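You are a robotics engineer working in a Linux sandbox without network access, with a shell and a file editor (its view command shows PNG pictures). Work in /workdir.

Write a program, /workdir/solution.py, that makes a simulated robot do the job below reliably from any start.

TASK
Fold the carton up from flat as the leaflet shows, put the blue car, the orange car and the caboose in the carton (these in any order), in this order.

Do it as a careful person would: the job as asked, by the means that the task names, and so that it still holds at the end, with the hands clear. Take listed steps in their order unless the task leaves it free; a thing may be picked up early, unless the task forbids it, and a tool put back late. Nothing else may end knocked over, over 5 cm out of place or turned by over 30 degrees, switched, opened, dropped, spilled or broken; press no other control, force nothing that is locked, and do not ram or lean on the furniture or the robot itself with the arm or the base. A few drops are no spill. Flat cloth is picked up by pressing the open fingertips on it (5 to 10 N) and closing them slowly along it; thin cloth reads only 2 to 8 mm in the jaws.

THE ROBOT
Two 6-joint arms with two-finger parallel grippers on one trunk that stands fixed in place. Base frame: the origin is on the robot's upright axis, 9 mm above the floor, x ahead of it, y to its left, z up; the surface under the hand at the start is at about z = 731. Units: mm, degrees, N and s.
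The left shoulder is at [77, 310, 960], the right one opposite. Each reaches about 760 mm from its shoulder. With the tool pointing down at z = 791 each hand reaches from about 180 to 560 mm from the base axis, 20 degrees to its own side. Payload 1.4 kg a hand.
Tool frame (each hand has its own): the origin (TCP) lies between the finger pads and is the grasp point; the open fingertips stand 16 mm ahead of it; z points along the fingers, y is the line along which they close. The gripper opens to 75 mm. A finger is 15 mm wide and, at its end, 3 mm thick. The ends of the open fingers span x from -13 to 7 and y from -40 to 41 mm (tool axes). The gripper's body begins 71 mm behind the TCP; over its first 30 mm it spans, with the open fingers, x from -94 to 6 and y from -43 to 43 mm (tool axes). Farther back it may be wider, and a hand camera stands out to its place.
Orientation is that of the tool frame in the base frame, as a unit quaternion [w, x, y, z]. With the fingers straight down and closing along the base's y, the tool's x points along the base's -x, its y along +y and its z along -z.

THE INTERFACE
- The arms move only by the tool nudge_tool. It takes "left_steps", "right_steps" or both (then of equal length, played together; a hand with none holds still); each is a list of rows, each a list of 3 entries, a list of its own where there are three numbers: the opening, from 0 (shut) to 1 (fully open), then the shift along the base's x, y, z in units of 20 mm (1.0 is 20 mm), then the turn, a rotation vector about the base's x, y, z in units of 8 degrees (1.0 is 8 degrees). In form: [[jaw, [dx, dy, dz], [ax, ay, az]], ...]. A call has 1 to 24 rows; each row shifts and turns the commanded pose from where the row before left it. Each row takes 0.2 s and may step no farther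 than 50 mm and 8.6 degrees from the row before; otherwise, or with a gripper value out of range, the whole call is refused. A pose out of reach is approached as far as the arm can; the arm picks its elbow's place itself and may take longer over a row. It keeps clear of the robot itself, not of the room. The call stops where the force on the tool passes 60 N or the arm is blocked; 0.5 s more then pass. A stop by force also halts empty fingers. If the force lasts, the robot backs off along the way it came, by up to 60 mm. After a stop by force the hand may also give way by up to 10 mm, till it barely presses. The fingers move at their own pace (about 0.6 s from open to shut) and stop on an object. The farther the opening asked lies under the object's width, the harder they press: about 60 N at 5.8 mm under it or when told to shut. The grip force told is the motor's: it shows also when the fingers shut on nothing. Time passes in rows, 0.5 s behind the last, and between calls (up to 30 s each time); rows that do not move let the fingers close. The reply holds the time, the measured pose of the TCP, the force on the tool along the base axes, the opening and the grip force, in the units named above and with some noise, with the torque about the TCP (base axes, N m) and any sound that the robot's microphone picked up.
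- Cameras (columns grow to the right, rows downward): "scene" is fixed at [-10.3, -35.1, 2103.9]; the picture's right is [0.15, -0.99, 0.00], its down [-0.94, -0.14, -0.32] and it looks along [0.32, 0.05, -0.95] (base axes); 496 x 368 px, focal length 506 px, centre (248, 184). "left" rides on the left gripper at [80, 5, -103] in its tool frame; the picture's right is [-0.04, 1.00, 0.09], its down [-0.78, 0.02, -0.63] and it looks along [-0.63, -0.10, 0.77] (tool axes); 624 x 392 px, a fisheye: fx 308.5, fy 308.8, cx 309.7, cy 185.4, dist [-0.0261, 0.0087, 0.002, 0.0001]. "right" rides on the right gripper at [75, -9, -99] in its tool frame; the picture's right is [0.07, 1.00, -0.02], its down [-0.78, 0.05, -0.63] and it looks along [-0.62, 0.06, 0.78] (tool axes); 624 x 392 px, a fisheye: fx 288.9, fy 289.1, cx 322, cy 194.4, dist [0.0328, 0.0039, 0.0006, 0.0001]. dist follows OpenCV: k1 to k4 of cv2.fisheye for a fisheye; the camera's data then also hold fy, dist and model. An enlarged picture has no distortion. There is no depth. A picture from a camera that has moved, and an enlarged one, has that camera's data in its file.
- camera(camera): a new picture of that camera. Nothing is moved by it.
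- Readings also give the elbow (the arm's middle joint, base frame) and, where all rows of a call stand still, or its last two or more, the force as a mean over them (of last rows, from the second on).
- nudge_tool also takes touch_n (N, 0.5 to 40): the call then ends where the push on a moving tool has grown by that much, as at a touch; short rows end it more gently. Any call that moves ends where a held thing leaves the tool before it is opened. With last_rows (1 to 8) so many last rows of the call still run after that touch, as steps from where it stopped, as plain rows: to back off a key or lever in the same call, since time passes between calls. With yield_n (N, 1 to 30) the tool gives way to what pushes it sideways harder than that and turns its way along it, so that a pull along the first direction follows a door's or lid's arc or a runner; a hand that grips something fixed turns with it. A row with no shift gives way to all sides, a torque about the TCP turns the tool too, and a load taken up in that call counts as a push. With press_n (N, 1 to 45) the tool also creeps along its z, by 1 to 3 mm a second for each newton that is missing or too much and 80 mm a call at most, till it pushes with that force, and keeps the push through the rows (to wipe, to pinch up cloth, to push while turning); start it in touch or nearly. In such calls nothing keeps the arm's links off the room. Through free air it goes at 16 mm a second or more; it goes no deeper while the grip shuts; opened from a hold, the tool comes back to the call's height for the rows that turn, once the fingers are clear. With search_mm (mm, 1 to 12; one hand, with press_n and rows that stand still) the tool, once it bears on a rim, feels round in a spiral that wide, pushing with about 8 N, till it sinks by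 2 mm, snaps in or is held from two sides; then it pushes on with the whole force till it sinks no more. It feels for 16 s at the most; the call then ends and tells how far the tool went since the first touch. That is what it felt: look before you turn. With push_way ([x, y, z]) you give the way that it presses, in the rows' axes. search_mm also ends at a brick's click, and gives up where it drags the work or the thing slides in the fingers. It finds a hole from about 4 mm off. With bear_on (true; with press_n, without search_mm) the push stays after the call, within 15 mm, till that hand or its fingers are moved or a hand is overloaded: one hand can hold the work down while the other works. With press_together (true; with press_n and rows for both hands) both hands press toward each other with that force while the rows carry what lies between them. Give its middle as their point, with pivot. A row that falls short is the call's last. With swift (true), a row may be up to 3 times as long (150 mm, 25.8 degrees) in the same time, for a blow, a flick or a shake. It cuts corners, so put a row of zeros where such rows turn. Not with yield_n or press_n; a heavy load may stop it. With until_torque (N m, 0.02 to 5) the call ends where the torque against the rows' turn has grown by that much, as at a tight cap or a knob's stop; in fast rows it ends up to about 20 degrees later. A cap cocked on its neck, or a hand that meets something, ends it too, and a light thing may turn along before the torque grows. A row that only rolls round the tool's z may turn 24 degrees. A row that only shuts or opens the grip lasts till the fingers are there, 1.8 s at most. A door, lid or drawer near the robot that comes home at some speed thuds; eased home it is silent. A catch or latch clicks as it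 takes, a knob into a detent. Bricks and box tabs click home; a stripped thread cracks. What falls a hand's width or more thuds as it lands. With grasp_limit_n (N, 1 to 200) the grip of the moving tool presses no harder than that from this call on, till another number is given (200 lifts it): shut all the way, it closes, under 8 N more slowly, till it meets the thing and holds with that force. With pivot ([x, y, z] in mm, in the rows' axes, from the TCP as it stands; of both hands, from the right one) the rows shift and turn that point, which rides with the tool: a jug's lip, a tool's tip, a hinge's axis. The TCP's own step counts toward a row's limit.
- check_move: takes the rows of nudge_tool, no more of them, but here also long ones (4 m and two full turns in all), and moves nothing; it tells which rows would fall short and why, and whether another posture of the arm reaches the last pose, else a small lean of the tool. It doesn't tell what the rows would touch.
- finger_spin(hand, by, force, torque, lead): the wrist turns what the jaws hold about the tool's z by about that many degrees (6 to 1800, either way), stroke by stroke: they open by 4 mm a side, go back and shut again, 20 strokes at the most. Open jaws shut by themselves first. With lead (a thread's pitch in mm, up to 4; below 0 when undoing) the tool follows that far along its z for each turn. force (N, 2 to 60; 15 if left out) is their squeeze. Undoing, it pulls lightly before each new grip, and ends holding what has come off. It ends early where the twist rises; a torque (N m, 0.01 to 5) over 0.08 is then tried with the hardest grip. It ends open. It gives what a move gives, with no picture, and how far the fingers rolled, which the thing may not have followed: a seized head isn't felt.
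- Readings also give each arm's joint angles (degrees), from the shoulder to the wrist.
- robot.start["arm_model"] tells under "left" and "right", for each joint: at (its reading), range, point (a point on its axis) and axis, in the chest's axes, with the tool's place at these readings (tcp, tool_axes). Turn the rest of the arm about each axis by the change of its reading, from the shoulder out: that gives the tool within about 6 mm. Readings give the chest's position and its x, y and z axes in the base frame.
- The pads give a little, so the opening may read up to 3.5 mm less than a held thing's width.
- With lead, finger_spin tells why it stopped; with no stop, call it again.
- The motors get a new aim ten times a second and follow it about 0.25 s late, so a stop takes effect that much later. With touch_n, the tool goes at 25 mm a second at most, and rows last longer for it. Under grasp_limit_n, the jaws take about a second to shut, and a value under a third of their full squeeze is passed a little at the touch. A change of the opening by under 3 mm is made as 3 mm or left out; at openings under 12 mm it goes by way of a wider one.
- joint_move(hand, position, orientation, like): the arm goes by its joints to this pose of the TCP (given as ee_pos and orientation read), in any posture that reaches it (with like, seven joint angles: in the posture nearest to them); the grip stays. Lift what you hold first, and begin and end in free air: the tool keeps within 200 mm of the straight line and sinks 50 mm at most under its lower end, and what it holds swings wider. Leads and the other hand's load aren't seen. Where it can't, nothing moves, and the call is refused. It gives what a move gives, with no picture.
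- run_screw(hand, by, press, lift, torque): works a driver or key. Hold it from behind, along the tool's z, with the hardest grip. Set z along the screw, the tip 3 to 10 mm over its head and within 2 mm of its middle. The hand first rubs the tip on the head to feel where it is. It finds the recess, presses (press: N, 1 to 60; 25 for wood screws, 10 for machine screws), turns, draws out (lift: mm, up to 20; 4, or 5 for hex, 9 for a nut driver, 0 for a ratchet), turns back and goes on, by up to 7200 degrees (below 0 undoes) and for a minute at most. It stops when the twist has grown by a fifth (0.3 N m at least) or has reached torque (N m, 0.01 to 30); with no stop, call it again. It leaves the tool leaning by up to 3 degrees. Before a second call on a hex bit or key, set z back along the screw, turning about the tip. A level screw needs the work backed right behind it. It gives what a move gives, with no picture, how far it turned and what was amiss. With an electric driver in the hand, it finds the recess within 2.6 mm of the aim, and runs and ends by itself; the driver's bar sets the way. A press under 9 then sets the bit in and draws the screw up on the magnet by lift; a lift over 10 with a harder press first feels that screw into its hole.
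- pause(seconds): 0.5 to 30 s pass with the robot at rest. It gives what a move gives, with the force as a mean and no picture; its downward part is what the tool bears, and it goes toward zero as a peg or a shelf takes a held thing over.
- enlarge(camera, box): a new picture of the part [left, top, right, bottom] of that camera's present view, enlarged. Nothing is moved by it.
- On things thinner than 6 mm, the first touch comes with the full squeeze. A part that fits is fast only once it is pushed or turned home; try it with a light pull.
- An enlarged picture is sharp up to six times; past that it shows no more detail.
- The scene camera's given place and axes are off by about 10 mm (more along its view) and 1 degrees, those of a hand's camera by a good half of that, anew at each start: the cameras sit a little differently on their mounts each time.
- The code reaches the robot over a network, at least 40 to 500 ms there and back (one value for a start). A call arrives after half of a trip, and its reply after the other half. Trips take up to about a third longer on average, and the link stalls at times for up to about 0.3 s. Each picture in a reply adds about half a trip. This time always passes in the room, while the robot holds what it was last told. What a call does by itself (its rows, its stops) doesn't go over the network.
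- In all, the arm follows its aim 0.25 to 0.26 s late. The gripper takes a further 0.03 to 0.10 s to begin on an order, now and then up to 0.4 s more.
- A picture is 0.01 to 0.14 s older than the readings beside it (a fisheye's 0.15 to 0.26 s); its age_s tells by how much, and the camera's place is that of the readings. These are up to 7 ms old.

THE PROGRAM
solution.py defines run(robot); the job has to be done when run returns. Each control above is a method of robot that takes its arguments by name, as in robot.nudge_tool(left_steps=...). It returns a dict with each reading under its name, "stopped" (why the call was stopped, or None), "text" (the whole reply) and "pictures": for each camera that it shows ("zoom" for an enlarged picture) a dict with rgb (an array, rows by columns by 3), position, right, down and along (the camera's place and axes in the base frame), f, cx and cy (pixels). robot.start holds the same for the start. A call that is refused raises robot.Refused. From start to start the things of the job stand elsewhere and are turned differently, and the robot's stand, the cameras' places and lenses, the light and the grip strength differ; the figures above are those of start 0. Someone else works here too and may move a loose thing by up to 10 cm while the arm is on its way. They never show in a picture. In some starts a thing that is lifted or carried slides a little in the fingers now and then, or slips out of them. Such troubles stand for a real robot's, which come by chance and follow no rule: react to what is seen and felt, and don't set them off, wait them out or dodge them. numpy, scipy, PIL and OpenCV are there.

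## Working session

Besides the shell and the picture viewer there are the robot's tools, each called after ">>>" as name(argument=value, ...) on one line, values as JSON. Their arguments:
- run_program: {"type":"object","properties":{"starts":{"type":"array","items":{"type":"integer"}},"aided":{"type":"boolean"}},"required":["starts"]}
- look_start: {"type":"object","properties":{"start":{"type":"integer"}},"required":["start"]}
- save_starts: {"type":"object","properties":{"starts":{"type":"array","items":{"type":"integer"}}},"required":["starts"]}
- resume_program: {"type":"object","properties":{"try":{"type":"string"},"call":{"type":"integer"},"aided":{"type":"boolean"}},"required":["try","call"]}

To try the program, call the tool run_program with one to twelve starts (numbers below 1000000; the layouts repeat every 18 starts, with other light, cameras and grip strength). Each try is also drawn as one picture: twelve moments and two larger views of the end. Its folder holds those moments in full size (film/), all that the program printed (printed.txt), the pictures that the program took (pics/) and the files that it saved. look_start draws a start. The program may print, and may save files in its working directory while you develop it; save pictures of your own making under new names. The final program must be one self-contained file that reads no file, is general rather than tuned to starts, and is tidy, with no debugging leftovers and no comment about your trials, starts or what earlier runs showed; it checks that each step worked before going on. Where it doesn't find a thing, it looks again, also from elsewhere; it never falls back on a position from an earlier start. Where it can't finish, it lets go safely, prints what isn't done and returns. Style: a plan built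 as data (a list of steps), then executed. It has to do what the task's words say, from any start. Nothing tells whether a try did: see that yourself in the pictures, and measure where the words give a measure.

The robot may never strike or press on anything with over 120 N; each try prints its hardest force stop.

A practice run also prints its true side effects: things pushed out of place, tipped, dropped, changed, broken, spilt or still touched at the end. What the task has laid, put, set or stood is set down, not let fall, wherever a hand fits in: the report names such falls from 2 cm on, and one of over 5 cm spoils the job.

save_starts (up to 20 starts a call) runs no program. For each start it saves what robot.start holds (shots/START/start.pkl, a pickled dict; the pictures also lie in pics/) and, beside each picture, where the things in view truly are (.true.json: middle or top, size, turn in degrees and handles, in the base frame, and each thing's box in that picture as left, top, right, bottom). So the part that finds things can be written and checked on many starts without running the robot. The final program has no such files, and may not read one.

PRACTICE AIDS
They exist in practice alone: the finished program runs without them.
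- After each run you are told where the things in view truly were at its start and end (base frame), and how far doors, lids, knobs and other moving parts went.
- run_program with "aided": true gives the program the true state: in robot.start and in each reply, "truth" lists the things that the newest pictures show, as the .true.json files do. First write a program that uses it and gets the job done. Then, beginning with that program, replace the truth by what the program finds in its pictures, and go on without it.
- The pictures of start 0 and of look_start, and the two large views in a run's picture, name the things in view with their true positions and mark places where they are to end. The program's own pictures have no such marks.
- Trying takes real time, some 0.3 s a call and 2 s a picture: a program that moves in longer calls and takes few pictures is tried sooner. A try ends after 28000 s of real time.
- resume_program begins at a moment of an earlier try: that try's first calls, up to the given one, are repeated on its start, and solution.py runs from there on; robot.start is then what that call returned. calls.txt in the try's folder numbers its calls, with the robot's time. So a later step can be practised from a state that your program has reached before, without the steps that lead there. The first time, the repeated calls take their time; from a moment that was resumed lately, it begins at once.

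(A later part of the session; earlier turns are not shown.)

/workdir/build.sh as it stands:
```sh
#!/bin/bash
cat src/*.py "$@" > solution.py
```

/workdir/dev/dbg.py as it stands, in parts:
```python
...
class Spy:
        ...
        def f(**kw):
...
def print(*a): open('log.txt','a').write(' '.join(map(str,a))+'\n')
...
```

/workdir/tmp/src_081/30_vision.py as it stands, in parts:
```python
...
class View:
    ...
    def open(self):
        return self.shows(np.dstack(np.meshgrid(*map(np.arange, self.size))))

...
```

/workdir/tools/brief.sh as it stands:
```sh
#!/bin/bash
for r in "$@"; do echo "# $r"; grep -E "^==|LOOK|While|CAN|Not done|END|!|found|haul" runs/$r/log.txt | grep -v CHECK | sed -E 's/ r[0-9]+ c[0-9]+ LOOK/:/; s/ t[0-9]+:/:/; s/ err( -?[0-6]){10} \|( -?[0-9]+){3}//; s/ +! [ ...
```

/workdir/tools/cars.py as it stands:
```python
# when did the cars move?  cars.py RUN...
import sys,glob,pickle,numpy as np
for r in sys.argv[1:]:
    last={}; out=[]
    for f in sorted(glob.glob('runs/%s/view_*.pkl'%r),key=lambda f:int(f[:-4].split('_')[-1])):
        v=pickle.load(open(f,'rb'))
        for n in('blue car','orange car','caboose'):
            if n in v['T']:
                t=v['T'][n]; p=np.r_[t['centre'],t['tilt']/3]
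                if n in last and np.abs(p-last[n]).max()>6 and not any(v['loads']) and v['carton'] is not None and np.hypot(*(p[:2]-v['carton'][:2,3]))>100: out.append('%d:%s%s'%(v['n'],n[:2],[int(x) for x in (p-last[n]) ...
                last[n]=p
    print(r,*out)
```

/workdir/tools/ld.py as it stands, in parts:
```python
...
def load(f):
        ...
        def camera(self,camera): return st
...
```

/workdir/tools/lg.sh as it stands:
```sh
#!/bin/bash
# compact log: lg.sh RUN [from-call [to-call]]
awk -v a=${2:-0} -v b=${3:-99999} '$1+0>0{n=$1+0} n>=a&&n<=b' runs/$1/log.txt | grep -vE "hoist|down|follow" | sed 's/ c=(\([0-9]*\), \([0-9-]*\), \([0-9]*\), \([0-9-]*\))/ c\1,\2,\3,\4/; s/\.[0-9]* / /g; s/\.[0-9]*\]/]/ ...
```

>>> run_program(starts=[25,30,32,34,21,23], aided=true)

```text
start 25: the program ran to its end; ended at 1474 s after 752 calls; force stops 0; side effects: none; picture: runs/082_start25/film.png
truly, at the start (base frame, mm): carton middle [374.0, 164.0, 757.0], turned -85.0 degrees; blue car middle [480.0, -115.0, 780.0], turned 42.0 degrees; carton inside top [378.0, 165.0, 759.0], turned -85.0 degrees; orange car middle [344.0, -164.0, 781.0], turned 82.0 degrees; caboose middle [494.0, 480.0, 781.0], turned -152.0 degrees; carton right front ear middle [275.0, 11.0, 757.0], turned to 0.0 degrees (shut 90.0, open 0.0); carton right inner wall middle [391.0, -44.0, 757.0], turned to -0.0 degrees (shut 90.0, open 0.0); carton right wall top middle [388.0, -11.0, 757.0], turned to -0.0 degrees (shut 90.0, open 0.0); carton right outer wall middle [386.0, 23.0, 757.0], turned to 0.0 degrees (shut 90.0, open 0.0); carton left outer wall middle [362.0, 305.0, 757.0], turned to 0.0 degrees (shut 90.0, open 0.0); carton left front ear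 middle [252.0, 299.0, 757.0], turned to 0.0 degrees (shut 90.0, open 0.0); carton front wall middle [262.0, 155.0, 757.0], turned to -0.0 degrees (shut 90.0, open 0.0); stock box kit board middle [372.0, 167.0, 751.0], turned -89.0 degrees; carton left wall top middle [360.0, 339.0, 757.0], turned to -0.0 degrees (shut 90.0, open 0.0); carton left inner wall middle [357.0, 372.0, 757.0], turned to -0.0 degrees (shut 90.0, open 0.0); carton left back ear middle [473.0, 317.0, 757.0], turned to 0.0 degrees (shut 90.0, open 0.0)
truly, at the end (base frame, mm): carton middle [379.0, 28.0, 757.0], turned -93.0 degrees; blue car middle [336.0, 34.0, 783.0], turned 91.0 degrees; carton inside top [383.0, 28.0, 759.0], turned -93.0 degrees; orange car middle [435.0, 12.0, 784.0], turned 83.0 degrees; caboose middle [510.0, 455.0, 773.0], turned -151.0 degrees; carton left wall top middle [384.0, 136.0, 818.0], turned to 94.9 degrees (shut 90.0, open 0.0); carton left outer wall middle [385.0, 139.0, 788.0], turned to 89.6 degrees (shut 90.0, open 0.0); stock box kit board middle [372.0, 167.0, 751.0], turned -89.0 degrees; carton right wall top middle [374.0, -80.0, 818.0], turned to 88.0 degrees (shut 90.0, open 0.0); caboose fourth wheelset middle [459.0, 449.0, 772.0], turned to -1.8 degrees (shut 0.0, open 360.0); carton left inner wall middle [384.0, 132.0, 788.0], turned to 84.7 degrees (shut 90.0, open 0.0); carton right front ear middle [329.0, -77.0, 787.0], turned to 89.7 degrees (shut 90.0, open 0.0); carton right outer wall middle [373.0, -83.0, 788.0], turned to 89.5 degrees (shut 90.0, open 0.0); carton right inner wall middle [374.0, -76.0, 788.0], turned to 91.3 degrees (shut 90.0, open 0.0); caboose second wheelset middle [526.0, 486.0, 772.0], turned to 10.0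 degrees (shut 0.0, open 360.0); carton front wall middle [297.0, 32.0, 788.0], turned to 89.5 degrees (shut 90.0, open 0.0)
truly, parts that move: carton right front ear turns from 90 (shut) to 0 (open) degrees: 0 at the start, -6.3 to 91.9 on the way, 89.7 at the end; carton right inner wall turns from 90 (shut) to 0 (open) degrees: -0 at the start, -0.8 to 108 on the way, 91.3 at the end; carton right wall top turns from 90 (shut) to 0 (open) degrees: -0 at the start, -0 to 90.4 on the way, 88 at the end; carton right outer wall turns from 90 (shut) to 0 (open) degrees: 0 at the start, 0 to 90.4 on the way, 89.5 at the end; carton left outer wall turns from 90 (shut) to 0 (open) degrees: 0 at the start, 0 to 90.4 on the way, 89.6 at the end; carton left front ear turns from 90 (shut) to 0 (open) degrees: 0 at the start, -6.3 to 125.2 on the way, 89.7 at the end; carton front wall turns from 90 (shut) to 0 (open) degrees: -0 at the start, -0 to 95.7 on the way, 89.5 at the end; carton left wall top turns from 90 (shut) to 0 (open) degrees: -0 at the start, -0 to 99.7 on the way, 94.9 at the end

start 30: the program ran to its end; ended at 1295 s after 596 calls; force stops 0; side effects: none; picture: runs/082_start30/film.png
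truly, at the start (base frame, mm): carton middle [446.0, 56.0, 745.0], turned -69.0 degrees; blue car middle [500.0, -239.0, 768.0], turned -26.0 degrees; carton inside top [450.0, 57.0, 746.0], turned -69.0 degrees; orange car middle [484.0, -350.0, 765.0], turned 128.0 degrees; caboose middle [427.0, 392.0, 770.0], turned 67.0 degrees; carton left outer wall middle [395.0, 188.0, 745.0], turned to 0.0 degrees (shut 90.0, open 0.0); carton left wall top middle [383.0, 219.0, 745.0], turned to -0.0 degrees (shut 90.0, open 0.0); carton left front ear middle [291.0, 151.0, 745.0], turned to -0.0 degrees (shut 90.0, open 0.0); carton left inner wall middle [371.0, 250.0, 745.0], turned to -0.0 degrees (shut 90.0, open 0.0); stock box kit board middle [441.0, 53.0, 739.0], turned -82.0 degrees; carton left back ear middle [498.0, 230.0, 745.0], turned to 0.0 degrees (shut 90.0, open 0.0); carton front wall middle [341.0, 15.0, 745.0], turned to -0.0 degrees (shut 90.0, open 0.0); carton right front ear middle [394.0, -119.0, 745.0], turned to -0.0 degrees (shut 90.0, open 0.0); carton back wall middle [551.0, 96.0, 745.0], turned to -0.0 degrees (shut 90.0, open 0.0); carton right outer wall middle [497.0, -77.0, 745.0], turned to 0.0 degrees (shut 90.0, open 0.0); carton right wall top middle [509.0, -108.0, 745.0], turned to -0.0 degrees (shut 90.0, open 0.0)
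truly, at the end (base frame, mm): carton middle [396.0, 80.0, 745.0], turned -71.0 degrees; blue car middle [348.0, 63.0, 771.0], turned 109.0 degrees; carton inside top [400.0, 81.0, 746.0], turned -71.0 degrees; orange car middle [391.0, 90.0, 772.0], turned -70.0 degrees; caboose middle [440.0, 92.0, 773.0], turned -71.0 degrees; carton left wall top middle [362.0, 182.0, 805.0], turned to 92.3 degrees (shut 90.0, open 0.0); carton left outer wall middle [360.0, 185.0, 775.0], turned to 89.6 degrees (shut 90.0, open 0.0); carton left inner wall middle [363.0, 178.0, 775.0], turned to 87.0 degrees (shut 90.0, open 0.0); carton front wall middle [319.0, 54.0, 775.0], turned to 89.2 degrees (shut 90.0, open 0.0); carton back wall middle [474.0, 106.0, 775.0], turned to 89.1 degrees (shut 90.0, open 0.0); carton right front ear middle [389.0, -36.0, 774.0], turned to 89.7 degrees (shut 90.0, open 0.0); carton right wall top middle [431.0, -22.0, 805.0], turned to 93.8 degrees (shut 90.0, open 0.0); stock box kit board middle [441.0, 53.0, 739.0], turned -82.0 degrees; carton right outer wall middle [432.0, -25.0, 775.0], turned to 89.6 degrees (shut 90.0, open 0.0); carton right inner wall middle [430.0, -18.0, 775.0], turned to 85.5 degrees (shut 90.0, open 0.0)
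truly, parts that move: carton left outer wall turns from 90 (shut) to 0 (open) degrees: 0 at the start, 0 to 90.3 on the way, 89.6 at the end; carton left wall top turns from 90 (shut) to 0 (open) degrees: -0 at the start, -0 to 97.8 on the way, 92.3 at the end; carton left front ear turns from 90 (shut) to 0 (open) degrees: -0 at the start, -3.1 to 89.9 on the way, 89.7 at the end; carton left inner wall turns from 90 (shut) to 0 (open) degrees: -0 at the start, -0.1 to 110.7 on the way, 87 at the end; carton left back ear turns from 90 (shut) to 0 (open) degrees: 0 at the start, -0.7 to 95 on the way, 89.7 at the end; carton front wall turns from 90 (shut) to 0 (open) degrees: -0 at the start, -0 to 96.8 on the way, 89.2 at the end; carton right front ear turns from 90 (shut) to 0 (open) degrees: -0 at the start, -3.1 to 112.8 on the way, 89.7 at the end; carton back wall turns from 90 (shut) to 0 (open) degrees: -0 at the start, -0 to 104.2 on the way, 89.1 at the end

start 32: the program ran to its end; ended at 1349 s after 673 calls; force stops 0; side effects: none; picture: runs/082_start32/film.png
truly, at the start (base frame, mm): carton middle [480.0, 43.0, 748.0], turned -100.0 degrees; blue car middle [553.0, -226.0, 771.0], turned 177.0 degrees; carton inside top [484.0, 42.0, 750.0], turned -100.0 degrees; orange car middle [507.0, -318.0, 772.0], turned 153.0 degrees; caboose middle [387.0, 307.0, 774.0], turned -97.0 degrees; carton front wall middle [370.0, 62.0, 748.0], turned to 0.0 degrees (shut 90.0, open 0.0); carton right front ear middle [346.0, -81.0, 748.0], turned to 0.0 degrees (shut 90.0, open 0.0); carton left front ear middle [396.0, 204.0, 748.0], turned to 0.0 degrees (shut 90.0, open 0.0); caboose fourth wheelset middle [380.0,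 256.0, 752.0], turned to -0.0 degrees (shut 0.0, open 360.0); stock box kit board middle [481.0, 47.0, 742.0], turned -84.0 degrees; carton right outer wall middle [456.0, -97.0, 748.0], turned to 0.0 degrees (shut 90.0, open 0.0); carton left outer wall middle [505.0, 182.0, 748.0], turned to 0.0 degrees (shut 90.0, open 0.0); carton right wall top middle [450.0, -130.0, 748.0], turned to 0.0 degrees (shut 90.0, open 0.0); carton left wall top middle [511.0, 215.0, 748.0], turned to 0.0 degrees (shut 90.0, open 0.0); carton right inner wall middle [444.0, -163.0, 748.0], turned to 0.0 degrees (shut 90.0, open 0.0); carton left inner wall middle [516.0, 248.0, 748.0], turned to 0.0 degrees (shut 90.0, open 0.0)
truly, at the end (base frame, mm): carton middle [449.0, 59.0, 748.0], turned -100.0 degrees; blue car middle [553.0, -228.0, 771.0], turned 178.0 degrees; carton inside top [453.0, 58.0, 750.0], turned -100.0 degrees; orange car middle [508.0, -318.0, 772.0], turned 153.0 degrees; caboose middle [357.0, 309.0, 765.0], turned -92.0 degrees; caboose second wheelset middle [380.0, 339.0, 764.0], turned to 0.3 degrees (shut 0.0, open 360.0); caboose first wheelset middle [380.0, 359.0, 764.0], turned to 2.2 degrees (shut 0.0, open 360.0); caboose third wheelset middle [377.0, 277.0, 764.0], turned to 0.3 degrees (shut 0.0, open 360.0); caboose fourth wheelset middle [376.0, 257.0, 764.0], turned to -0.6 degrees (shut 0.0, open 360.0); carton left wall top middle [469.0, 165.0, 809.0], turned to 90.8 degrees (shut 90.0, open 0.0); carton left outer wall middle [470.0, 168.0, 779.0], turned to 89.5 degrees (shut 90.0, open 0.0); carton left inner wall middle [468.0, 161.0, 779.0], turned to 88.6 degrees (shut 90.0, open 0.0); carton front wall middle [369.0, 74.0, 779.0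], turned to 89.1 degrees (shut 90.0, open 0.0); carton right wall top middle [430.0, -47.0, 809.0], turned to 94.0 degrees (shut 90.0, open 0.0); carton right outer wall middle [429.0, -50.0, 779.0], turned to 89.6 degrees (shut 90.0, open 0.0); carton right inner wall middle [430.0, -43.0, 779.0], turned to 85.3 degrees (shut 90.0, open 0.0)
truly, parts that move: carton front wall turns from 90 (shut) to 0 (open) degrees: 0 at the start, 0 to 99.6 on the way, 89.1 at the end; carton right front ear turns from 90 (shut) to 0 (open) degrees: 0 at the start, -4.4 to 97.7 on the way, 89.7 at the end; carton left front ear turns from 90 (shut) to 0 (open) degrees: 0 at the start, -4.4 to 109.7 on the way, 89.7 at the end; caboose fourth wheelset turns from 0 (shut) to 360 (open) degrees: -0 at the start, -0.6 to 0.3 on the way, -0.6 at the end; carton right outer wall turns from 90 (shut) to 0 (open) degrees: 0 at the start, -0.1 to 90.4 on the way, 89.6 at the end; carton left outer wall turns from 90 (shut) to 0 (open) degrees: 0 at the start, 0 to 90.4 on the way, 89.5 at the end; carton right wall top turns from 90 (shut) to 0 (open) degrees: 0 at the start, 0 to 99.6 on the way, 94 at the end; carton left wall top turns from 90 (shut) to 0 (open) degrees: 0 at the start, -0.6 to 96.6 on the way, 90.8 at the end

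start 34: the program ran to its end; ended at 1400 s after 742 calls; force stops 0; side effects: none; picture: runs/082_start34/film.png
truly, at the start (base frame, mm): carton middle [350.0, 21.0, 755.0], turned -81.0 degrees; blue car middle [484.0, -213.0, 778.0], turned 61.0 degrees; carton inside top [353.0, 22.0, 757.0], turned -81.0 degrees; orange car middle [420.0, -358.0, 776.0], turned 109.0 degrees; caboose middle [325.0, 318.0, 779.0], turned 157.0 degrees; carton front wall middle [239.0, 3.0, 755.0], turned to 0.0 degrees (shut 90.0, open 0.0); stock box kit board middle [348.0, 19.0, 749.0], turned -76.0 degrees; carton left front ear middle [217.0, 146.0, 755.0], turned to 0.0 degrees (shut 90.0, open 0.0); carton right front ear middle [264.0, -139.0, 755.0], turned to 0.0 degrees (shut 90.0, open 0.0); carton left outer wall middle [326.0, 161.0, 755.0], turned to 0.0 degrees (shut 90.0, open 0.0); carton right wall top middle [378.0, -152.0, 755.0], turned to 0.0 degrees (shut 90.0, open 0.0); carton right outer wall middle [373.0, -118.0, 755.0], turned to 0.0 degrees (shut 90.0, open 0.0); carton right inner wall middle [384.0, -184.0, 755.0], turned to 0.0 degrees (shut 90.0, open 0.0); carton left wall top middle [321.0, 194.0, 755.0], turned to 0.0 degrees (shut 90.0, open 0.0); carton left inner wall middle [315.0, 227.0, 755.0], turned to 0.0 degrees (shut 90.0, open 0.0); carton back wall middle [460.0, 40.0, 755.0], turned to 0.0 degrees (shut 90.0, open 0.0)
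truly, at the end (base frame, mm): carton middle [369.0, -13.0, 755.0], turned -96.0 degrees; blue car middle [315.0, -8.0, 781.0], turned 84.0 degrees; carton inside top [373.0, -13.0, 757.0], turned -96.0 degrees; orange car middle [421.0, -358.0, 776.0], turned 109.0 degrees; caboose middle [325.0, 317.0, 779.0], turned 157.0 degrees; orange car fourth wheelset middle [401.0, -302.0, 761.0], turned to 0.1 degrees (shut 0.0, open 360.0); carton right wall top middle [358.0, -120.0, 817.0], turned to 89.5 degrees (shut 90.0, open 0.0); carton right outer wall middle [357.0, -123.0, 786.0], turned to 89.5 degrees (shut 90.0, open 0.0); carton right inner wall middle [358.0, -116.0, 786.0], turned to 89.8 degrees (shut 90.0, open 0.0); carton left wall top middle [380.0, 95.0, 816.0], turned to 91.4 degrees (shut 90.0, open 0.0); carton left outer wall middle [380.0, 98.0, 786.0], turned to 89.5 degrees (shut 90.0, open 0.0); carton left inner wall middle [379.0, 91.0, 786.0], turned to 88.0 degrees (shut 90.0, open 0.0); carton left back ear middle [424.0, 90.0, 785.0], turned to 89.7 degrees (shut 90.0, open 0.0); carton front wall middle [287.0, -4.0, 786.0], turned to 89.1 degrees (shut 90.0, open 0.0); carton back wall middle [450.0, -21.0, 786.0], turned to 89.2 degrees (shut 90.0, open 0.0); stock box kit board middle [349.0, 18.0, 749.0], turned -76.0 degrees
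truly, parts that move: carton front wall turns from 90 (shut) to 0 (open) degrees: 0 at the start, 0 to 97.1 on the way, 89.1 at the end; carton left front ear turns from 90 (shut) to 0 (open) degrees: 0 at the start, -5.9 to 90 on the way, 89.7 at the end; carton right front ear turns from 90 (shut) to 0 (open) degrees: 0 at the start, -5.9 to 90 on the way, 89.7 at the end; carton left outer wall turns from 90 (shut) to 0 (open) degrees: 0 at the start, -0.3 to 90.4 on the way, 89.5 at the end; carton right wall top turns from 90 (shut) to 0 (open) degrees: 0 at the start, 0 to 99.8 on the way, 89.5 at the end; carton right outer wall turns from 90 (shut) to 0 (open) degrees: 0 at the start, 0 to 90.4 on the way, 89.5 at the end; carton right inner wall turns from 90 (shut) to 0 (open) degrees: 0 at the start, 0 to 114.7 on the way, 89.8 at the end; carton left wall top turns from 90 (shut) to 0 (open) degrees: 0 at the start, 0 to 96.5 on the way, 91.4 at the end

start 21: the program ran to its end; ended at 1408 s after 608 calls; force stops 1, the hardest at 69 N; side effects: none; picture: runs/082_start21/film.png
truly, at the start (base frame, mm): carton middle [477.0, 129.0, 744.0], turned -65.0 degrees; blue car middle [599.0, -104.0, 767.0], turned -152.0 degrees; carton inside top [481.0, 130.0, 746.0], turned -65.0 degrees; orange car middle [636.0, -287.0, 751.0], turned -2.0 degrees; caboose middle [451.0, 430.0, 768.0], turned 173.0 degrees; carton left front ear middle [316.0, 213.0, 744.0], turned to 0.0 degrees (shut 90.0, open 0.0); carton left outer wall middle [418.0, 257.0, 744.0], turned to 0.0 degrees (shut 90.0, open 0.0); carton left wall top middle [403.0, 288.0, 744.0], turned to -0.0 degrees (shut 90.0, open 0.0); carton left inner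 wall middle [389.0, 318.0, 744.0], turned to -0.0 degrees (shut 90.0, open 0.0); carton front wall middle [376.0, 82.0, 744.0], turned to -0.0 degrees (shut 90.0, open 0.0); stock box kit board middle [472.0, 127.0, 738.0], turned -75.0 degrees; carton left back ear middle [517.0, 307.0, 744.0], turned to 0.0 degrees (shut 90.0, open 0.0); caboose second wheelset middle [480.0, 426.0, 748.0], turned to -0.0 degrees (shut 0.0, open 360.0); carton back wall middle [579.0, 176.0, 744.0], turned to -0.0 degrees (shut 90.0, open 0.0); orange car first wheelset middle [579.0, -265.0, 751.0], turned to 12.1 degrees (shut 0.0, open 360.0); carton right front ear middle [438.0, -49.0, 744.0], turned to 0.0 degrees (shut 90.0, open 0.0)
truly, at the end (base frame, mm): carton middle [476.0, 144.0, 744.0], turned -99.0 degrees; blue car middle [600.0, -103.0, 767.0], turned -152.0 degrees; carton inside top [480.0, 143.0, 746.0], turned -99.0 degrees; orange car middle [636.0, -287.0, 751.0], turned -2.0 degrees; caboose middle [453.0, 430.0, 768.0], turned 173.0 degrees; carton left front ear middle [440.0, 260.0, 783.0], turned to 88.5 degrees (shut 90.0, open 0.0); carton left inner wall middle [497.0, 267.0, 817.0], turned to 64.6 degrees (shut 90.0, open 0.0); carton left wall top middle [501.0, 291.0, 796.0], turned to 27.2 degrees (shut 90.0, open 0.0); carton front wall middle [387.0, 159.0, 774.0], turned to 72.6 degrees (shut 90.0, open 0.0); carton left outer wall middle [498.0, 272.0, 769.0], turned to 52.1 degrees (shut 90.0, open 0.0); carton left back ear middle [551.0, 249.0, 783.0], turned to 76.2 degrees (shut 90.0, open 0.0); orange car first wheelset middle [579.0, -265.0, 751.0], turned to 12.1 degrees (shut 0.0, open 360.0); stock box kit board middle [474.0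, 128.0, 738.0], turned -75.0 degrees; carton right front ear middle [399.0, 32.0, 782.0], turned to 64.6 degrees (shut 90.0, open 0.0); orange car second wheelset middle [599.0, -266.0, 751.0], turned to 25.0 degrees (shut 0.0, open 360.0); carton right inner wall middle [446.0, -37.0, 785.0], turned to -0.6 degrees (shut 90.0, open 0.0)
truly, parts that move: carton left front ear turns from 90 (shut) to 0 (open) degrees: 0 at the start, -2.1 to 158.2 on the way, 88.5 at the end; carton left outer wall turns from 90 (shut) to 0 (open) degrees: 0 at the start, 0 to 92 on the way, 52.1 at the end; carton left wall top turns from 90 (shut) to 0 (open) degrees: -0 at the start, -0.2 to 95.8 on the way, 27.2 at the end; carton left inner wall turns from 90 (shut) to 0 (open) degrees: -0 at the start, -0.1 to 112.8 on the way, 64.6 at the end; carton front wall turns from 90 (shut) to 0 (open) degrees: -0 at the start, -0 to 107.4 on the way, 72.6 at the end; carton left back ear turns from 90 (shut) to 0 (open) degrees: 0 at the start, -0.9 to 118 on the way, 76.2 at the end; caboose second wheelset turns from 0 (shut) to 360 (open) degrees: -0 at the start, -0.2 to -0 on the way, -0.2 at the end; carton back wall turns from 90 (shut) to 0 (open) degrees: -0 at the start, -0 to 103.7 on the way, 72.3 at the end

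start 23: the program ran to its end; ended at 1513 s after 700 calls; force stops 0; side effects: caboose was dropped, not set down; caboose was let fall 9 cm into its place; picture: runs/082_start23/film.png
truly, at the start (base frame, mm): carton middle [340.0, 102.0, 748.0], turned -78.0 degrees; blue car middle [335.0, -260.0, 771.0], turned -85.0 degrees; carton inside top [344.0, 103.0, 750.0], turned -78.0 degrees; orange car middle [496.0, -282.0, 769.0], turned 163.0 degrees; caboose middle [325.0, 433.0, 772.0], turned -107.0 degrees; stock box kit board middle [342.0, 100.0, 742.0], turned -79.0 degrees; carton front wall middle [230.0, 79.0, 748.0], turned to 0.0 degrees (shut 90.0, open 0.0); carton left outer wall middle [312.0, 241.0, 748.0], turned to 0.0 degrees (shut 90.0, open 0.0); carton right inner wall middle [382.0, -103.0, 748.0], turned to 0.0 degrees (shut 90.0, open 0.0); carton right wall top middle [375.0, -70.0, 748.0], turned to 0.0 degrees (shut 90.0, open 0.0); carton right front ear middle [261.0, -62.0, 748.0], turned to 0.0 degrees (shut 90.0, open 0.0); carton left front ear middle [203.0, 221.0, 748.0], turned to 0.0 degrees (shut 90.0, open 0.0); carton right outer wall middle [368.0, -37.0, 748.0], turned to 0.0 degrees (shut 90.0, open 0.0); carton left wall top middle [305.0, 274.0, 748.0], turned to 0.0 degrees (shut 90.0, open 0.0); carton back wall middle [450.0, 124.0, 748.0], turned to 0.0 degrees (shut 90.0, open 0.0); carton left back ear middle [420.0, 266.0, 748.0], turned to 0.0 degrees (shut 90.0, open 0.0)
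truly, at the end (base frame, mm): carton middle [361.0, 84.0, 748.0], turned -92.0 degrees; blue car middle [355.0, 86.0, 774.0], turned -93.0 degrees; carton inside top [365.0, 83.0, 750.0], turned -92.0 degrees; orange car middle [310.0, 99.0, 775.0], turned -91.0 degrees; caboose middle [399.0, 52.0, 772.0], turned 76.0 degrees; carton left wall top middle [365.0, 191.0, 809.0], turned to 90.6 degrees (shut 90.0, open 0.0); carton left outer wall middle [365.0, 195.0, 779.0], turned to 89.5 degrees (shut 90.0, open 0.0); carton left inner wall middle [365.0, 187.0, 779.0], turned to 88.8 degrees (shut 90.0, open 0.0); carton left back ear middle [410.0, 189.0, 778.0], turned to 89.7 degrees (shut 90.0, open 0.0); carton front wall middle [279.0, 87.0, 779.0], turned to 89.4 degrees (shut 90.0, open 0.0); caboose fourth wheelset middle [410.0, 96.0, 797.0], turned to -2.1 degrees (shut 0.0, open 360.0); stock box kit board middle [342.0, 101.0, 742.0], turned -79.0 degrees; caboose third wheelset middle [405.0, 78.0, 795.0], turned to -0.9 degrees (shut 0.0, open 360.0); carton back wall middle [442.0, 80.0, 779.0], turned to 89.3 degrees (shut 90.0, open 0.0); carton right wall top middle [356.0, -24.0, 809.0], turned to 90.8 degrees (shut 90.0, open 0.0); caboose second wheelset middle [391.0, 22.0, 788.0], turned to 2.6 degrees (shut 0.0, open 360.0)
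truly, parts that move: carton front wall turns from 90 (shut) to 0 (open) degrees: 0 at the start, 0 to 90.9 on the way, 89.4 at the end; carton left outer wall turns from 90 (shut) to 0 (open) degrees: 0 at the start, 0 to 91.8 on the way, 89.5 at the end; carton right inner wall turns from 90 (shut) to 0 (open) degrees: 0 at the start, 0 to 109.3 on the way, 88.5 at the end; carton right wall top turns from 90 (shut) to 0 (open) degrees: 0 at the start, 0 to 99.8 on the way, 90.8 at the end; carton right front ear turns from 90 (shut) to 0 (open) degrees: 0 at the start, -6.8 to 90 on the way, 89.7 at the end; carton left front ear turns from 90 (shut) to 0 (open) degrees: 0 at the start, -6.8 to 111 on the way, 89.7 at the end; carton right outer wall turns from 90 (shut) to 0 (open) degrees: 0 at the start, 0 to 90.4 on the way, 89.5 at the end; carton left wall top turns from 90 (shut) to 0 (open) degrees: 0 at the start, 0 to 99.7 on the way, 90.6 at the end
```

```bash
cd /workdir; W=150 tools/brief.sh 082_start25 082_start30 082_start32 082_start34 082_start21 082_start23 | grep -v "^Not done\|^END\|found ca"; python3 tools/cars.py 082_start{25,30,32,34,21,23}
```

```text
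# 082_start25
w6 w5 w8 == wall -1 0 67 haul l(385, 173, 761, -89) 136: 0 72 0 -3 0 -3
  ! 146 left hand out of reach: row 4 (row 4: the arm would meet the other arm; short by 13.0 mm and 1.0 degrees)
TROUBLE a pose was out of reach 156: 0 72 0 -3 0 -3
! off ca(-11 -11 -6 y0 r0 L-2)
== wall -1 0 22 sb1 haul l(400, 158, 761, -94) 174: 0 72
192: 16 72
! off ca(-13 -14 -6 y6 r0 L-2)
== wall -1 0 5 sb1 211: 24 71
! off ca(-13 -14 -6 y6 r0 L-2)
== wall -1 0 5 sb1 236: 73 71 -6 -2 -6
e11 e11 e18 e19 == outer 0 1 27 haul l(390, 178, 758, -85) 353: 73 57 82 81 78 80
381: 73 57 83 81 77 80 1 33 39
== outer 0 -1 36 417: 73 57 82 81 78 80 34 31 39 41
== inner 0 -1 15 CK 457: 87 91 82 87 90 90 90 30 39 179
== inner   ! 475 stopped in row 18 (left hand): the held thing left the tool
CK 491: box
== inner 506: box
== inner 523: box
== blue car 39 haul l(354, 186, 759, -89) 539: box
! off ca(-14 -13 -6 y0 r0 L-2)
574: box bl(-49 6 27 t0)
! off ca(-14 -13 -6 y0 r0 L-2)
== caboose TROUBLE the caboose isn't in the fingers 611: box bl(-49 6 27 t0)
== caboose 5 sb1 TROUBLE the caboose isn't in the fingers 639: box bl(-49 6 27 t0)
== orange car 8 674: box bl(-49 6 27 t0) or(49 -20 28 t0)
== caboose 5 sb2 TROUBLE the caboose isn't in the fingers 701: box bl(-49 6 27 t0) or(49 -20 28 t0)
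== caboose 3 sb3 haul l(382, 34, 757, -91) 720: 90 89 90 90 90 90 90 90 180 179 bl(-43 4 27 t0) or(57 -13 28 t0)
TROUBLE the caboose isn't in the fingers 748: 90 89 90 90 90 90 90 90 180 179 bl(-43 4 27 t0) or(57 -13 28 t0)
== caboose 5 sb4 CAN'T dev stop
# 082_start30
w8 w8 w8 == wall 1 0 21 145: 71 14 -3 0 -3 0 0 0 0 0 err 0 0 7 1 0 1 0 -1 2 0 |
w20 w20 e13 e14 e16 == ear 1 -1 69 haul r(396, 83, 745, -72) 277: 72 58 79 80 84
300: 72 56 79 80 84 78
== outer 328: 72 56 79 81 84 78 1 34 39
== outer 0 -1 14 356: 72 57 79 80 84 78 35 26 39 42
== inner 393: 85 88 79 80 90 90 90 25 39 179
== inner   ! 411 stopped in row 5 (left hand): the held thing left the tool
426: 85 86 90 90 90 90 90 90 179 179
== inner CK 443: 86 86 90 90 90 90 90 90 179 179
== inner CK 459: 89 89 90 90 90 90 90 90 179 180
== blue car 5 495: 89 89 90 90 90 90 90 90 179 180 bl(-51 0 28 t0)
== caboose TROUBLE the caboose isn't in the fingers 523: 89 89 90 90 90 90 90 90 179 180 bl(-51 0 28 t0)
== caboose 0 sb1 558: box bl(-51 0 28 t0) ca(46 -3 30 t0)
== orange car 5 592: box bl(-51 0 28 t0) ca(46 -3 30 t0) or(-1 11 29 t0)
# 082_start32
87 found bl or ca
w14 ! off ca(-3 35 7 y-4 r0 L-6)
w15 ! off ca(-3 34 7 y-4 r0 L-6)
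w5 == wall 1 0 inf haul l(447, 63, 748, -100) 175: 72 0 -4 0 -4 0 0 0 0 0 err 0 0 0 1 9 0 0 0 0 1 |
194: 72 16 -4 0 -4
== wall 1 0 29 213: 72 26 -4 0 -4 0 0 0 0 0 err 0 0 0 1 7 1 0 0 0 1 |
w26 e14 e14 e19 == ear -1 1 inf haul l(460, 36, 749, -91) 327: 72 58 -2 80 80 81
350: 57 58 80 80 80 81
== outer 378: 73 58 80 80 80 80 0 29 47
== outer 0 -1 52 haul l(450, 57, 748, -100) 396: 73 58 80 79 80 80 0 22 47
423: 73 58 80 79 81 81 34 21 47 39
== inner CK 462: 87 88 90 90 80 81 24 90 179 39
! off or(3 -15 -1 y-1 r0 L+0)
== inner 478: 87 88 90 90 80 81 24 90 179 39
! off or(3 -15 -1 y-1 r0 L+0)
== inner CK 511: box
== inner 527: box
== caboose 5 TROUBLE the caboose isn't in the fingers 556: box
== caboose 5 sb1 TROUBLE the caboose isn't in the fingers 582: box
== blue car 5 TROUBLE the blue car isn't in the fingers 612: box
== orange car 5 TROUBLE the orange car isn't in the fingers 638: box
== caboose 5 sb2 TROUBLE the caboose isn't in the fingers 669: box
== blue car 5 sb1 CAN'T dev stop
# 082_start34
80 found bl or ca
w15 ! off or(-15 4 -2 y-2 r0 L+0)
w14 w18 == wall -1 0 69 haul r(363, 8, 760, -94) 155: 0 71
176: 16 70
w25 w15 e14 e19 e13 == ear 1 1 inf haul l(342, 2, 755, -90) 310: 74 70 82 -1 80
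! off or(-14 2 -2 y0 r0 L+0)
333: 74 56 82 76 80
! off or(-14 2 -2 y0 r0 L+0)
== ear 1 -1 51 haul r(302, 10, 756, -88) 354: 74 71 82 76 80
377: 74 57 82 76 80 79
== outer 406: 71 71 82 75 80 79 33 1 0 40
== outer 0 1 33 haul r(370, -7, 761, -96) 421: 71 71 81 75 80 79 26 0 0 40
449: 74 66 82 76 80 79 24 32 40 40
== inner CK 490: 87 89 90 90 80 81 22 90 179 41
== inner 505: 88 89 90 90 80 81 22 90 179 41
== inner   ! 523 stopped in row 13 (right hand): the held thing left the tool
  ! 524 stopped in row 10 (right hand): the held thing left the tool
  ! 527 stopped in row 9 (right hand): the held thing left the tool
CK 542: box
== inner 558: box
== blue car TROUBLE the blue car isn't in the fingers 587: box
== orange car TROUBLE the orange car isn't in the fingers 613: box
== caboose TROUBLE the caboose isn't in the fingers 643: box
== blue car 0 sb1 680: box bl(-54 -1 27 t0)
== orange car 0 sb1 TROUBLE the orange car isn't in the fingers 710: box bl(-54 -1 27 t0)
== caboose 2 sb1 TROUBLE the caboose isn't in the fingers 738: box bl(-54 -1 27 t0)
== orange car 0 sb2 CAN'T dev stop
# 082_start21
w9 w9 w3 == wall 1 0 27 haul l(424, 143, 745, -88) 141: 72
161: 72 16
== wall 1 0 20   ! 170 stopped in row 8 (left hand): the force on the tool passed its limit at 69 N (the readings are from after the stop)
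TROUBLE stopped in row 8 (left hand): the force on the tool passed its limit at 69 N (the readings are from after the stop) 180: 72 23
w21 e11 e13 e15 e22 == outer 0 -1 11 326: 73 57 84 76 81 79 13 0 0 73
== outer 0 1 82 haul l(440, 83, 745, -88) 344: 73 58 84 76 81 79 12 0 0 73
371: 73 58 84 76 81 79 8 34 37 72
== inner 0 1 inf haul l(447, 104, 745, -94) 388: 73 58 84 76 81 79 8 27 37 72
CK 428: 87 90 90 90 81 79 8 90 179 72
== inner 442: 88 90 90 90 81 79 8 90 179 72
== inner 0 -1 5   ! 472 stopped in row 1 (right hand): the held thing left the tool
478: 73 73 84 76 62 63 13 51 98 71
== inner TROUBLE something props the inner wall up 506: 73 80 86 76 63 63 9 52 93 70 err -1 -8 0 -1 0 0 1 0 0 2 |
== inner 0 1 0 sb1 TROUBLE something props the inner wall up 534: 73 72 87 76 63 63 9 52 90 70
== inner 0 -1 10 sb1   ! 557 stopped in row 7 (left hand): the held thing left the tool
572: 72 72 87 75 65 72 9 46 97 69 err 0 1 4 14 0 0 0 -7 4 3 |
== inner 0 1 5 sb2 TROUBLE something props the inner wall up 604: 73 78 88 76 65 72 5 52 92 67 err 0 -6 0 18 0 0 3 -1 -1 -1 |
== inner 0 -1 inf sb2 CAN'T dev stop
# 082_start23
93 found bl or ca
w34 w10 w6 == wall -1 0 inf haul l(394, 71, 750, -90) 171: 0 70
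191: 15 70
w12 w11 e14 e16 e18 == ear 1 1 inf haul r(356, 86, 748, -91) 332: 73 57 81 -1 78 77
359: 73 59 81 83 78 77
== outer 393: 73 59 82 83 78 77 0 32 38
== outer 0 -1 18 420: 73 59 82 83 78 77 34 30 38 39
== inner   ! 450 stopped in row 15 (left hand): the held thing left the tool
  ! 451 stopped in row 8 (left hand): the held thing left the tool
467: 85 85 90 90 78 77 30 90 179 38
== inner CK 482: 87 87 90 90 81 80 30 90 179 38
== inner 0 -1 10   ! 500 stopped in row 12 (right hand): the held thing left the tool
  ! 501 stopped in row 9 (right hand): the held thing left the tool
CK   ! 502 stopped in row 10 (right hand): the held thing left the tool
CK 518: box
== inner 534: box
== blue car TROUBLE the blue car isn't in the fingers 562: box
! off or(0 -24 -3 y9 r0 L+0)
== orange car 599: box or(-50 14 28 t0)
== caboose 636: box or(-51 13 28 t0) ca(29 -26 20 t88)
== blue car 2 sb1 TROUBLE the blue car isn't in the fingers 661: box or(-51 13 28 t0) ca(29 -26 20 t88)
== blue car 2 sb2 696: box or(-51 13 28 t0) ca(39 -31 25 t174) bl(-6 2 27 t0)
082_start25 601:ca[19, -29, -8, 88]
082_start30
082_start32 102:ca[-35, 2, -9, 88]
082_start34
082_start21
082_start23
```

```bash
cd /workdir; for s in 25 30 32 34 23; do echo "# $s"; grep -E "at car|^[0-9]+ grip|near|low [lr]|isn't in" runs/082_start$s/log.txt | awk '$1+0>480 || /isn/' | sed 's/While trying.*: //; s/ H-\?[0-9]*//' | tr -s ' ' | cut -c1-90 | head -14; done
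```

```text
# 25
530 grip l [-0.2 0.7 -0. ] w2 g31 F [-1 -2 1] fw=90 c=(386, 176, 757, -84)
557 at car r [ 1.1 -1.1 0.3] w66 g0 F [ 5 -1 -2] 
558 grip r [-2. 0.2 -1.3] w35 g14 F [-3 2 0] 
565 near r [-1.7 -3.2 11.1] w35 g14 F [0 0 2] 
566 low r [-1. 1.6 0.8] w35 g14 F [2 3 5] c=(354, 185, 757, -90)
592 at car l [-0.6 0.4 -0.1] w65 g0 F [1 1 2] 
593 grip l [ 0.1 0.1 -1.2] w50 g0 F [-10 0 1] 
the caboose isn't in the fingers
628 at car l [-0.2 0.3 0.5] w75 g0 F [0 0 3] 
629 grip l [ 1.4 -0.5 -1.4] w60 g0 F [-7 2 1] 
the caboose isn't in the fingers
656 at car l [-0.3 0.3 -1. ] w66 g0 F [0 0 2] 
657 grip l [-0.8 -0.6 -0.9] w49 g0 F [6 6 1] 
665 near l [-2.5 1.1 11.6] w35 g9 F [-6 0 2] 
# 30
486 near r [-2.5 -1.7 9.3] w35 g17 F [5 4 0] 
487 low r [-1.1 -0.9 -0.4] w35 g17 F [-1 -1 2] 
512 at car l [-1.3 0.1 0.3] w66 g0 F [-1 3 2] 
513 grip l [-1. 0.4 -1.3] w50 g0 F [-2 2 1] 
the caboose isn't in the fingers
541 at car l [-1.5 0.5 -0.4] w66 g0 F [ 4 -5 -2] 
542 grip l [-0.5 0.5 0.4] w37 g16 F [-2 2 0] 
549 near l [-5. 4. 10.6] w37 g16 F [-6 5 0] 
550 low l [-2.8 2. -0.9] w37 g16 F [ 3 -4 4] 
574 at car r [ 1. -0.8 -0.7] w66 g0 F [-1 0 3] 
575 grip r [-0.5 -1.1 -0.8] w48 g0 F [0 1 1] 
583 near r [-2.9 -1.1 11.5] w35 g12 F [-1 0 1] 
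584 low r [-2.5 4.8 2.9] w35 g12 F [ 3 1 11] 
# 32
547 at car l [-0.1 -0.6 -0.8] w75 g0 F [-1 2 2] 
548 grip l [-0.5 -1.4 -1. ] w60 g0 F [ 1 -1 1] 
the caboose isn't in the fingers
571 at car l [-0.4 -0.7 2.1] w75 g0 F [0 1 2] 
572 grip l [-1. -1.9 -1.1] w60 g0 F [1 1 2] 
the caboose isn't in the fingers
601 at car r [ 0.2 0.3 -0.9] w67 g0 F [5 1 0] 
602 grip r [ 0.4 -1.2 -0.6] w52 g0 F [-4 -2 1] 
the blue car isn't in the fingers
629 at car r [ 0.7 0.1 -2. ] w66 g0 F [-4 -1 1] 
630 grip r [-1.8 0.3 -0.5] w48 g0 F [1 0 0] 
the orange car isn't in the fingers
653 at car l [ 0.7 -0.5 0. ] w75 g0 F [0 2 3] 
654 grip l [ 0.3 -0.6 -0.4] w60 g0 F [ 0 -1 2] 
# 34
576 at car r [-1.1 -0.1 -1.2] w66 g0 F [ 6 -6 -2] 
577 grip r [ 0.1 0.5 -0.8] w51 g0 F [ 6 -7 -2] 
the blue car isn't in the fingers
604 at car r [-0.4 1. -0.2] w66 g0 F [2 3 0] 
605 grip r [ 0.2 -0.7 -0.1] w48 g0 F [ 0 -1 0] 
the orange car isn't in the fingers
632 at car l [ 0.5 -0.5 -0.7] w64 g0 F [5 2 2] 
633 grip l [-0.2 0.4 -0.4] w50 g0 F [-5 -3 -2] 
the caboose isn't in the fingers
661 at car r [ 0.4 0.5 -0.5] w57 g0 F [-5 5 1] 
662 grip r [ 0.4 -0.2 -1. ] w39 g0 F [-6 5 1] 
669 near r [-2.9 -3.5 11.4] w35 g13 F [ 1 -1 2] 
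670 low r [-2.1 -4.3 1.3] w35 g13 F [0 1 7] 
699 at car r [-0.5 -0.6 -1.5] w66 g0 F [4 5 2] 
# 23
551 at car r [0.2 0.7 0.4] w66 g0 F [0 3 2] 
552 grip r [-0.7 0.4 0.7] w51 g0 F [1 3 1] 
the blue car isn't in the fingers
580 at car r [ 0.7 -0. -1.3] w66 g0 F [8 2 3] 
581 grip r [-0.3 -0.9 -0.4] w45 g0 F [-3 -2 1] 
588 near r [-1.1 -4.3 10.3] w36 g11 F [0 1 1] 
589 low r [-1.4 -0.8 2.5] w36 g11 F [-1 0 10] 
617 at car l [ 0.2 -0.2 -0.3] w64 g0 F [0 0 2] 
618 grip l [-1.2 -0.5 -0.9] w46 g0 F [-3 2 2] 
627 near l [-1.7 2.6 14.1] w34 g14 F [-7 4 1] 
628 low l [0.6 1.7 1.6] w34 g14 F [-1 -1 3] 
650 at car r [ 0.1 -0.7 -0.1] w66 g0 F [1 1 3] 
651 grip r [ 0.9 -1.1 -1.2] w52 g0 F [0 4 0] 
the blue car isn't in the fingers
```

```bash
cd /workdir && tools/lg.sh 082_start23 612 637; grep -h " up [lr]" runs/082_start*/log.txt | tr -s ' ' | cut -c1-60; python3 - <<'E'
import pickle,glob,numpy as np,cv2
fs=[f for f in sorted(glob.glob('/workdir/runs/082_start23/view_*.pkl')) if 608<=int(f[-7:-4])<=636]; print([f[-7:-4] for f in fs])
v=[pickle.load(open(f,'rb')) for f in fs]; print(v[0]['T']['caboose'])
ims=[x['pic']['rgb'] for x in v][-4:]
cv2.imwrite('/workdir/tmp/o.png',np.vstack([np.hstack(ims[:2]),np.hstack(ims[2:])])[...,::-1])
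E
```

```text
617 at car l [ 0 -0 -0] w64 g0 F [0 0 2] H2 
618 grip l [-1 -0 -0] w46 g0 F [-3 2 2] H2 
623 hover l sh0 [-0 0 -3] [ 1 -0 0]
627 near l [-1 2 14] w34 g14 F [-7 4 1] H2 
628 low l [0 1 1] w34 g14 F [-1 -1 3] H1 
629 up l [ 1 -0 -1] w41 g0 F [ 1 1 -3] H2 
636 t1398 r1691 c245 LOOK 89 89 90 90 90 90 90 90 179 179 err 0 0 0 0 0 0 0 0 0 0 | 0 0 0 or(-51 13 28 t0)[0 2 -1 y1 r0 L+0] 
== blue car 2 sb1
590 up r [-1.3 2. -5.8] w42 g0 F [ 1 2 -3] H1 
629 up l [ 1.5 -0.4 -1.6] w41 g0 F [ 1 1 -3] H2 
687 up r [ 0.7 0.8 -0.2] w42 g0 F [-7 -9 -2] H2 
567 up r [-0.3 3.7 -3. ] w42 g0 F [-1 1 -3] H-2 c=(353, 185,
667 up l [ 1.5 -2.4 -1.6] w42 g0 F [ 0 0 -4] H1 bw=89
488 up r [2.5 2.1 1.2] w42 g0 F [-11 -7 -1] H1 
551 up l [-0.8 0.6 -4.5] w44 g0 F [ 1 0 -4] H2 riw=86 rwt=94
585 up r [ 0.4 2.4 -5.7] w42 g0 F [-1 0 -3] H1 
671 up r [-2. -3.1 -2.6] w42 g0 F [ 0 1 -3] H1 
['613', '623', '634', '636']
{'name': 'caboose', 'centre': [324.0, 433.0, 772.0], 'size': [131.0, 35.0, 45.0], 'yaw': -107.0, 'tilt': 0, 'foot_top_z': [749.0, 795.0]}
```

View /workdir/tmp/o.png

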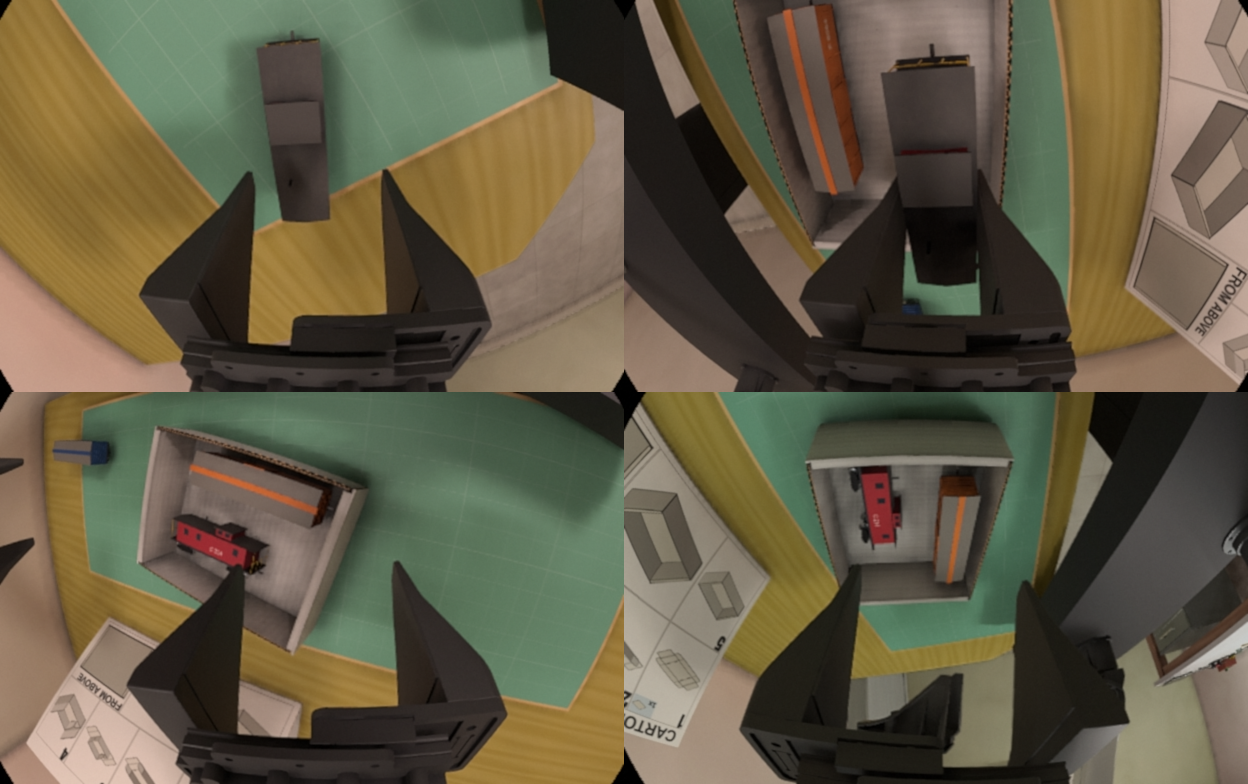

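```bash
cd /workdir && cat > dev/t9.py <<'E'
def run(robot):
    import cv2
    ims=[]
    def show(r):
        r=robot.camera(camera='left'); t=[t for t in r.get('truth',[]) if t['name']=='caboose']
        print(r['left_ee_pos'],r['left_gripper_width'],r['left_finger_force'],t); ims.append(r['pictures']['left']['rgb'][:,130:530])
    show(0)
    j=41/75
    show(robot.nudge_tool(left_steps=[[j,[0,0,0],[0,0,0]]]*2+[[j,[0,0,.375],[0,0,0]]]*4))
    show(robot.nudge_tool(left_steps=[[j,[-.05,0,.48],[0,0,0]]]*6))
    cv2.imwrite('o.png',np.hstack(ims)[...,::-1])
E
./build.sh dev/t9.py; sed -n '626,631p' runs/082_start23/calls.txt
```

```text
626 1377.7 s nudge_tool
627 1380.7 s nudge_tool
628 1382.6 s nudge_tool
629 1386.0 s nudge_tool
630 1386.6 s check_move
631 1392.1 s nudge_tool
```

>>> resume_program(try="082_start23", call=628, aided=true)

```text
start 23: the program crashed; ended at 1383 s after 1 calls; force stops 0; side effects: caboose is still touched; picture: runs/083_start23/film.png
truly, at the start (base frame, mm): carton middle [340.0, 102.0, 748.0], turned -78.0 degrees; blue car middle [335.0, -260.0, 771.0], turned -85.0 degrees; carton inside top [344.0, 103.0, 750.0], turned -78.0 degrees; orange car middle [496.0, -282.0, 769.0], turned 163.0 degrees; caboose middle [325.0, 433.0, 772.0], turned -107.0 degrees; stock box kit board middle [342.0, 100.0, 742.0], turned -79.0 degrees; carton front wall middle [230.0, 79.0, 748.0], turned to 0.0 degrees (shut 90.0, open 0.0); carton left outer wall middle [312.0, 241.0, 748.0], turned to 0.0 degrees (shut 90.0, open 0.0); carton right inner wall middle [382.0, -103.0, 748.0], turned to 0.0 degrees (shut 90.0, open 0.0); carton right wall top middle [375.0, -70.0, 748.0], turned to 0.0 degrees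 (shut 90.0, open 0.0); carton right front ear middle [261.0, -62.0, 748.0], turned to 0.0 degrees (shut 90.0, open 0.0); carton left front ear middle [203.0, 221.0, 748.0], turned to 0.0 degrees (shut 90.0, open 0.0); carton right outer wall middle [368.0, -37.0, 748.0], turned to 0.0 degrees (shut 90.0, open 0.0); carton left wall top middle [305.0, 274.0, 748.0], turned to 0.0 degrees (shut 90.0, open 0.0); carton back wall middle [450.0, 124.0, 748.0], turned to 0.0 degrees (shut 90.0, open 0.0); carton left back ear middle [420.0, 266.0, 748.0], turned to 0.0 degrees (shut 90.0, open 0.0)
truly, at the end (base frame, mm): carton middle [359.0, 83.0, 748.0], turned -92.0 degrees; blue car middle [334.0, -260.0, 771.0], turned -85.0 degrees; carton inside top [363.0, 83.0, 750.0], turned -92.0 degrees; orange car middle [310.0, 99.0, 775.0], turned -91.0 degrees; caboose middle [409.0, 81.0, 779.0], turned 88.0 degrees; carton back wall middle [441.0, 80.0, 779.0], turned to 89.4 degrees (shut 90.0, open 0.0); stock box kit board middle [342.0, 101.0, 742.0], turned -79.0 degrees; carton left back ear middle [408.0, 189.0, 778.0], turned to 89.7 degrees (shut 90.0, open 0.0); carton left inner wall middle [363.0, 187.0, 779.0], turned to 88.7 degrees (shut 90.0, open 0.0); carton right inner wall middle [356.0, -20.0, 779.0], turned to 88.5 degrees (shut 90.0, open 0.0); carton left wall top middle [363.0, 191.0, 809.0], turned to 90.6 degrees (shut 90.0, open 0.0); carton right wall top middle [355.0, -24.0, 809.0], turned to 90.8 degrees (shut 90.0, open 0.0); carton left outer wall middle [363.0, 194.0, 779.0], turned to 89.5 degrees (shut 90.0, open 0.0); carton right outer wall middle [355.0, -28.0, 779.0], turned to 89.5 degrees (shut 90.0, open 0.0); carton front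 wall middle [278.0, 86.0, 779.0], turned to 89.4 degrees (shut 90.0, open 0.0); stock box leaflet middle [706.0, 19.0, 870.0], turned -80.0 degrees
truly, parts that move: carton front wall turns from 90 (shut) to 0 (open) degrees: 0 at the start, 0 to 90.9 on the way, 89.4 at the end; carton left outer wall turns from 90 (shut) to 0 (open) degrees: 0 at the start, 0 to 91.8 on the way, 89.5 at the end; carton right inner wall turns from 90 (shut) to 0 (open) degrees: 0 at the start, 0 to 109.3 on the way, 88.5 at the end; carton right wall top turns from 90 (shut) to 0 (open) degrees: 0 at the start, 0 to 99.8 on the way, 90.8 at the end; carton right front ear turns from 90 (shut) to 0 (open) degrees: 0 at the start, -6.8 to 90 on the way, 89.7 at the end; carton left front ear turns from 90 (shut) to 0 (open) degrees: 0 at the start, -6.8 to 111 on the way, 89.7 at the end; carton right outer wall turns from 90 (shut) to 0 (open) degrees: 0 at the start, 0 to 90.4 on the way, 89.5 at the end; carton left wall top turns from 90 (shut) to 0 (open) degrees: 0 at the start, 0 to 99.7 on the way, 90.6 at the end
Traceback (most recent call last):
  File "solution.py", line 2350, in run
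    show(0)
    ~~~~^^^
  File "solution.py", line 2349, in show
    print(r['left_ee_pos'],r['left_gripper_width'],r['left_finger_force'],t); ims.append(r['pictures']['left']['rgb'][:,130:530])
          ~^^^^^^^^^^^^^^^
KeyError: 'left_ee_pos'
```

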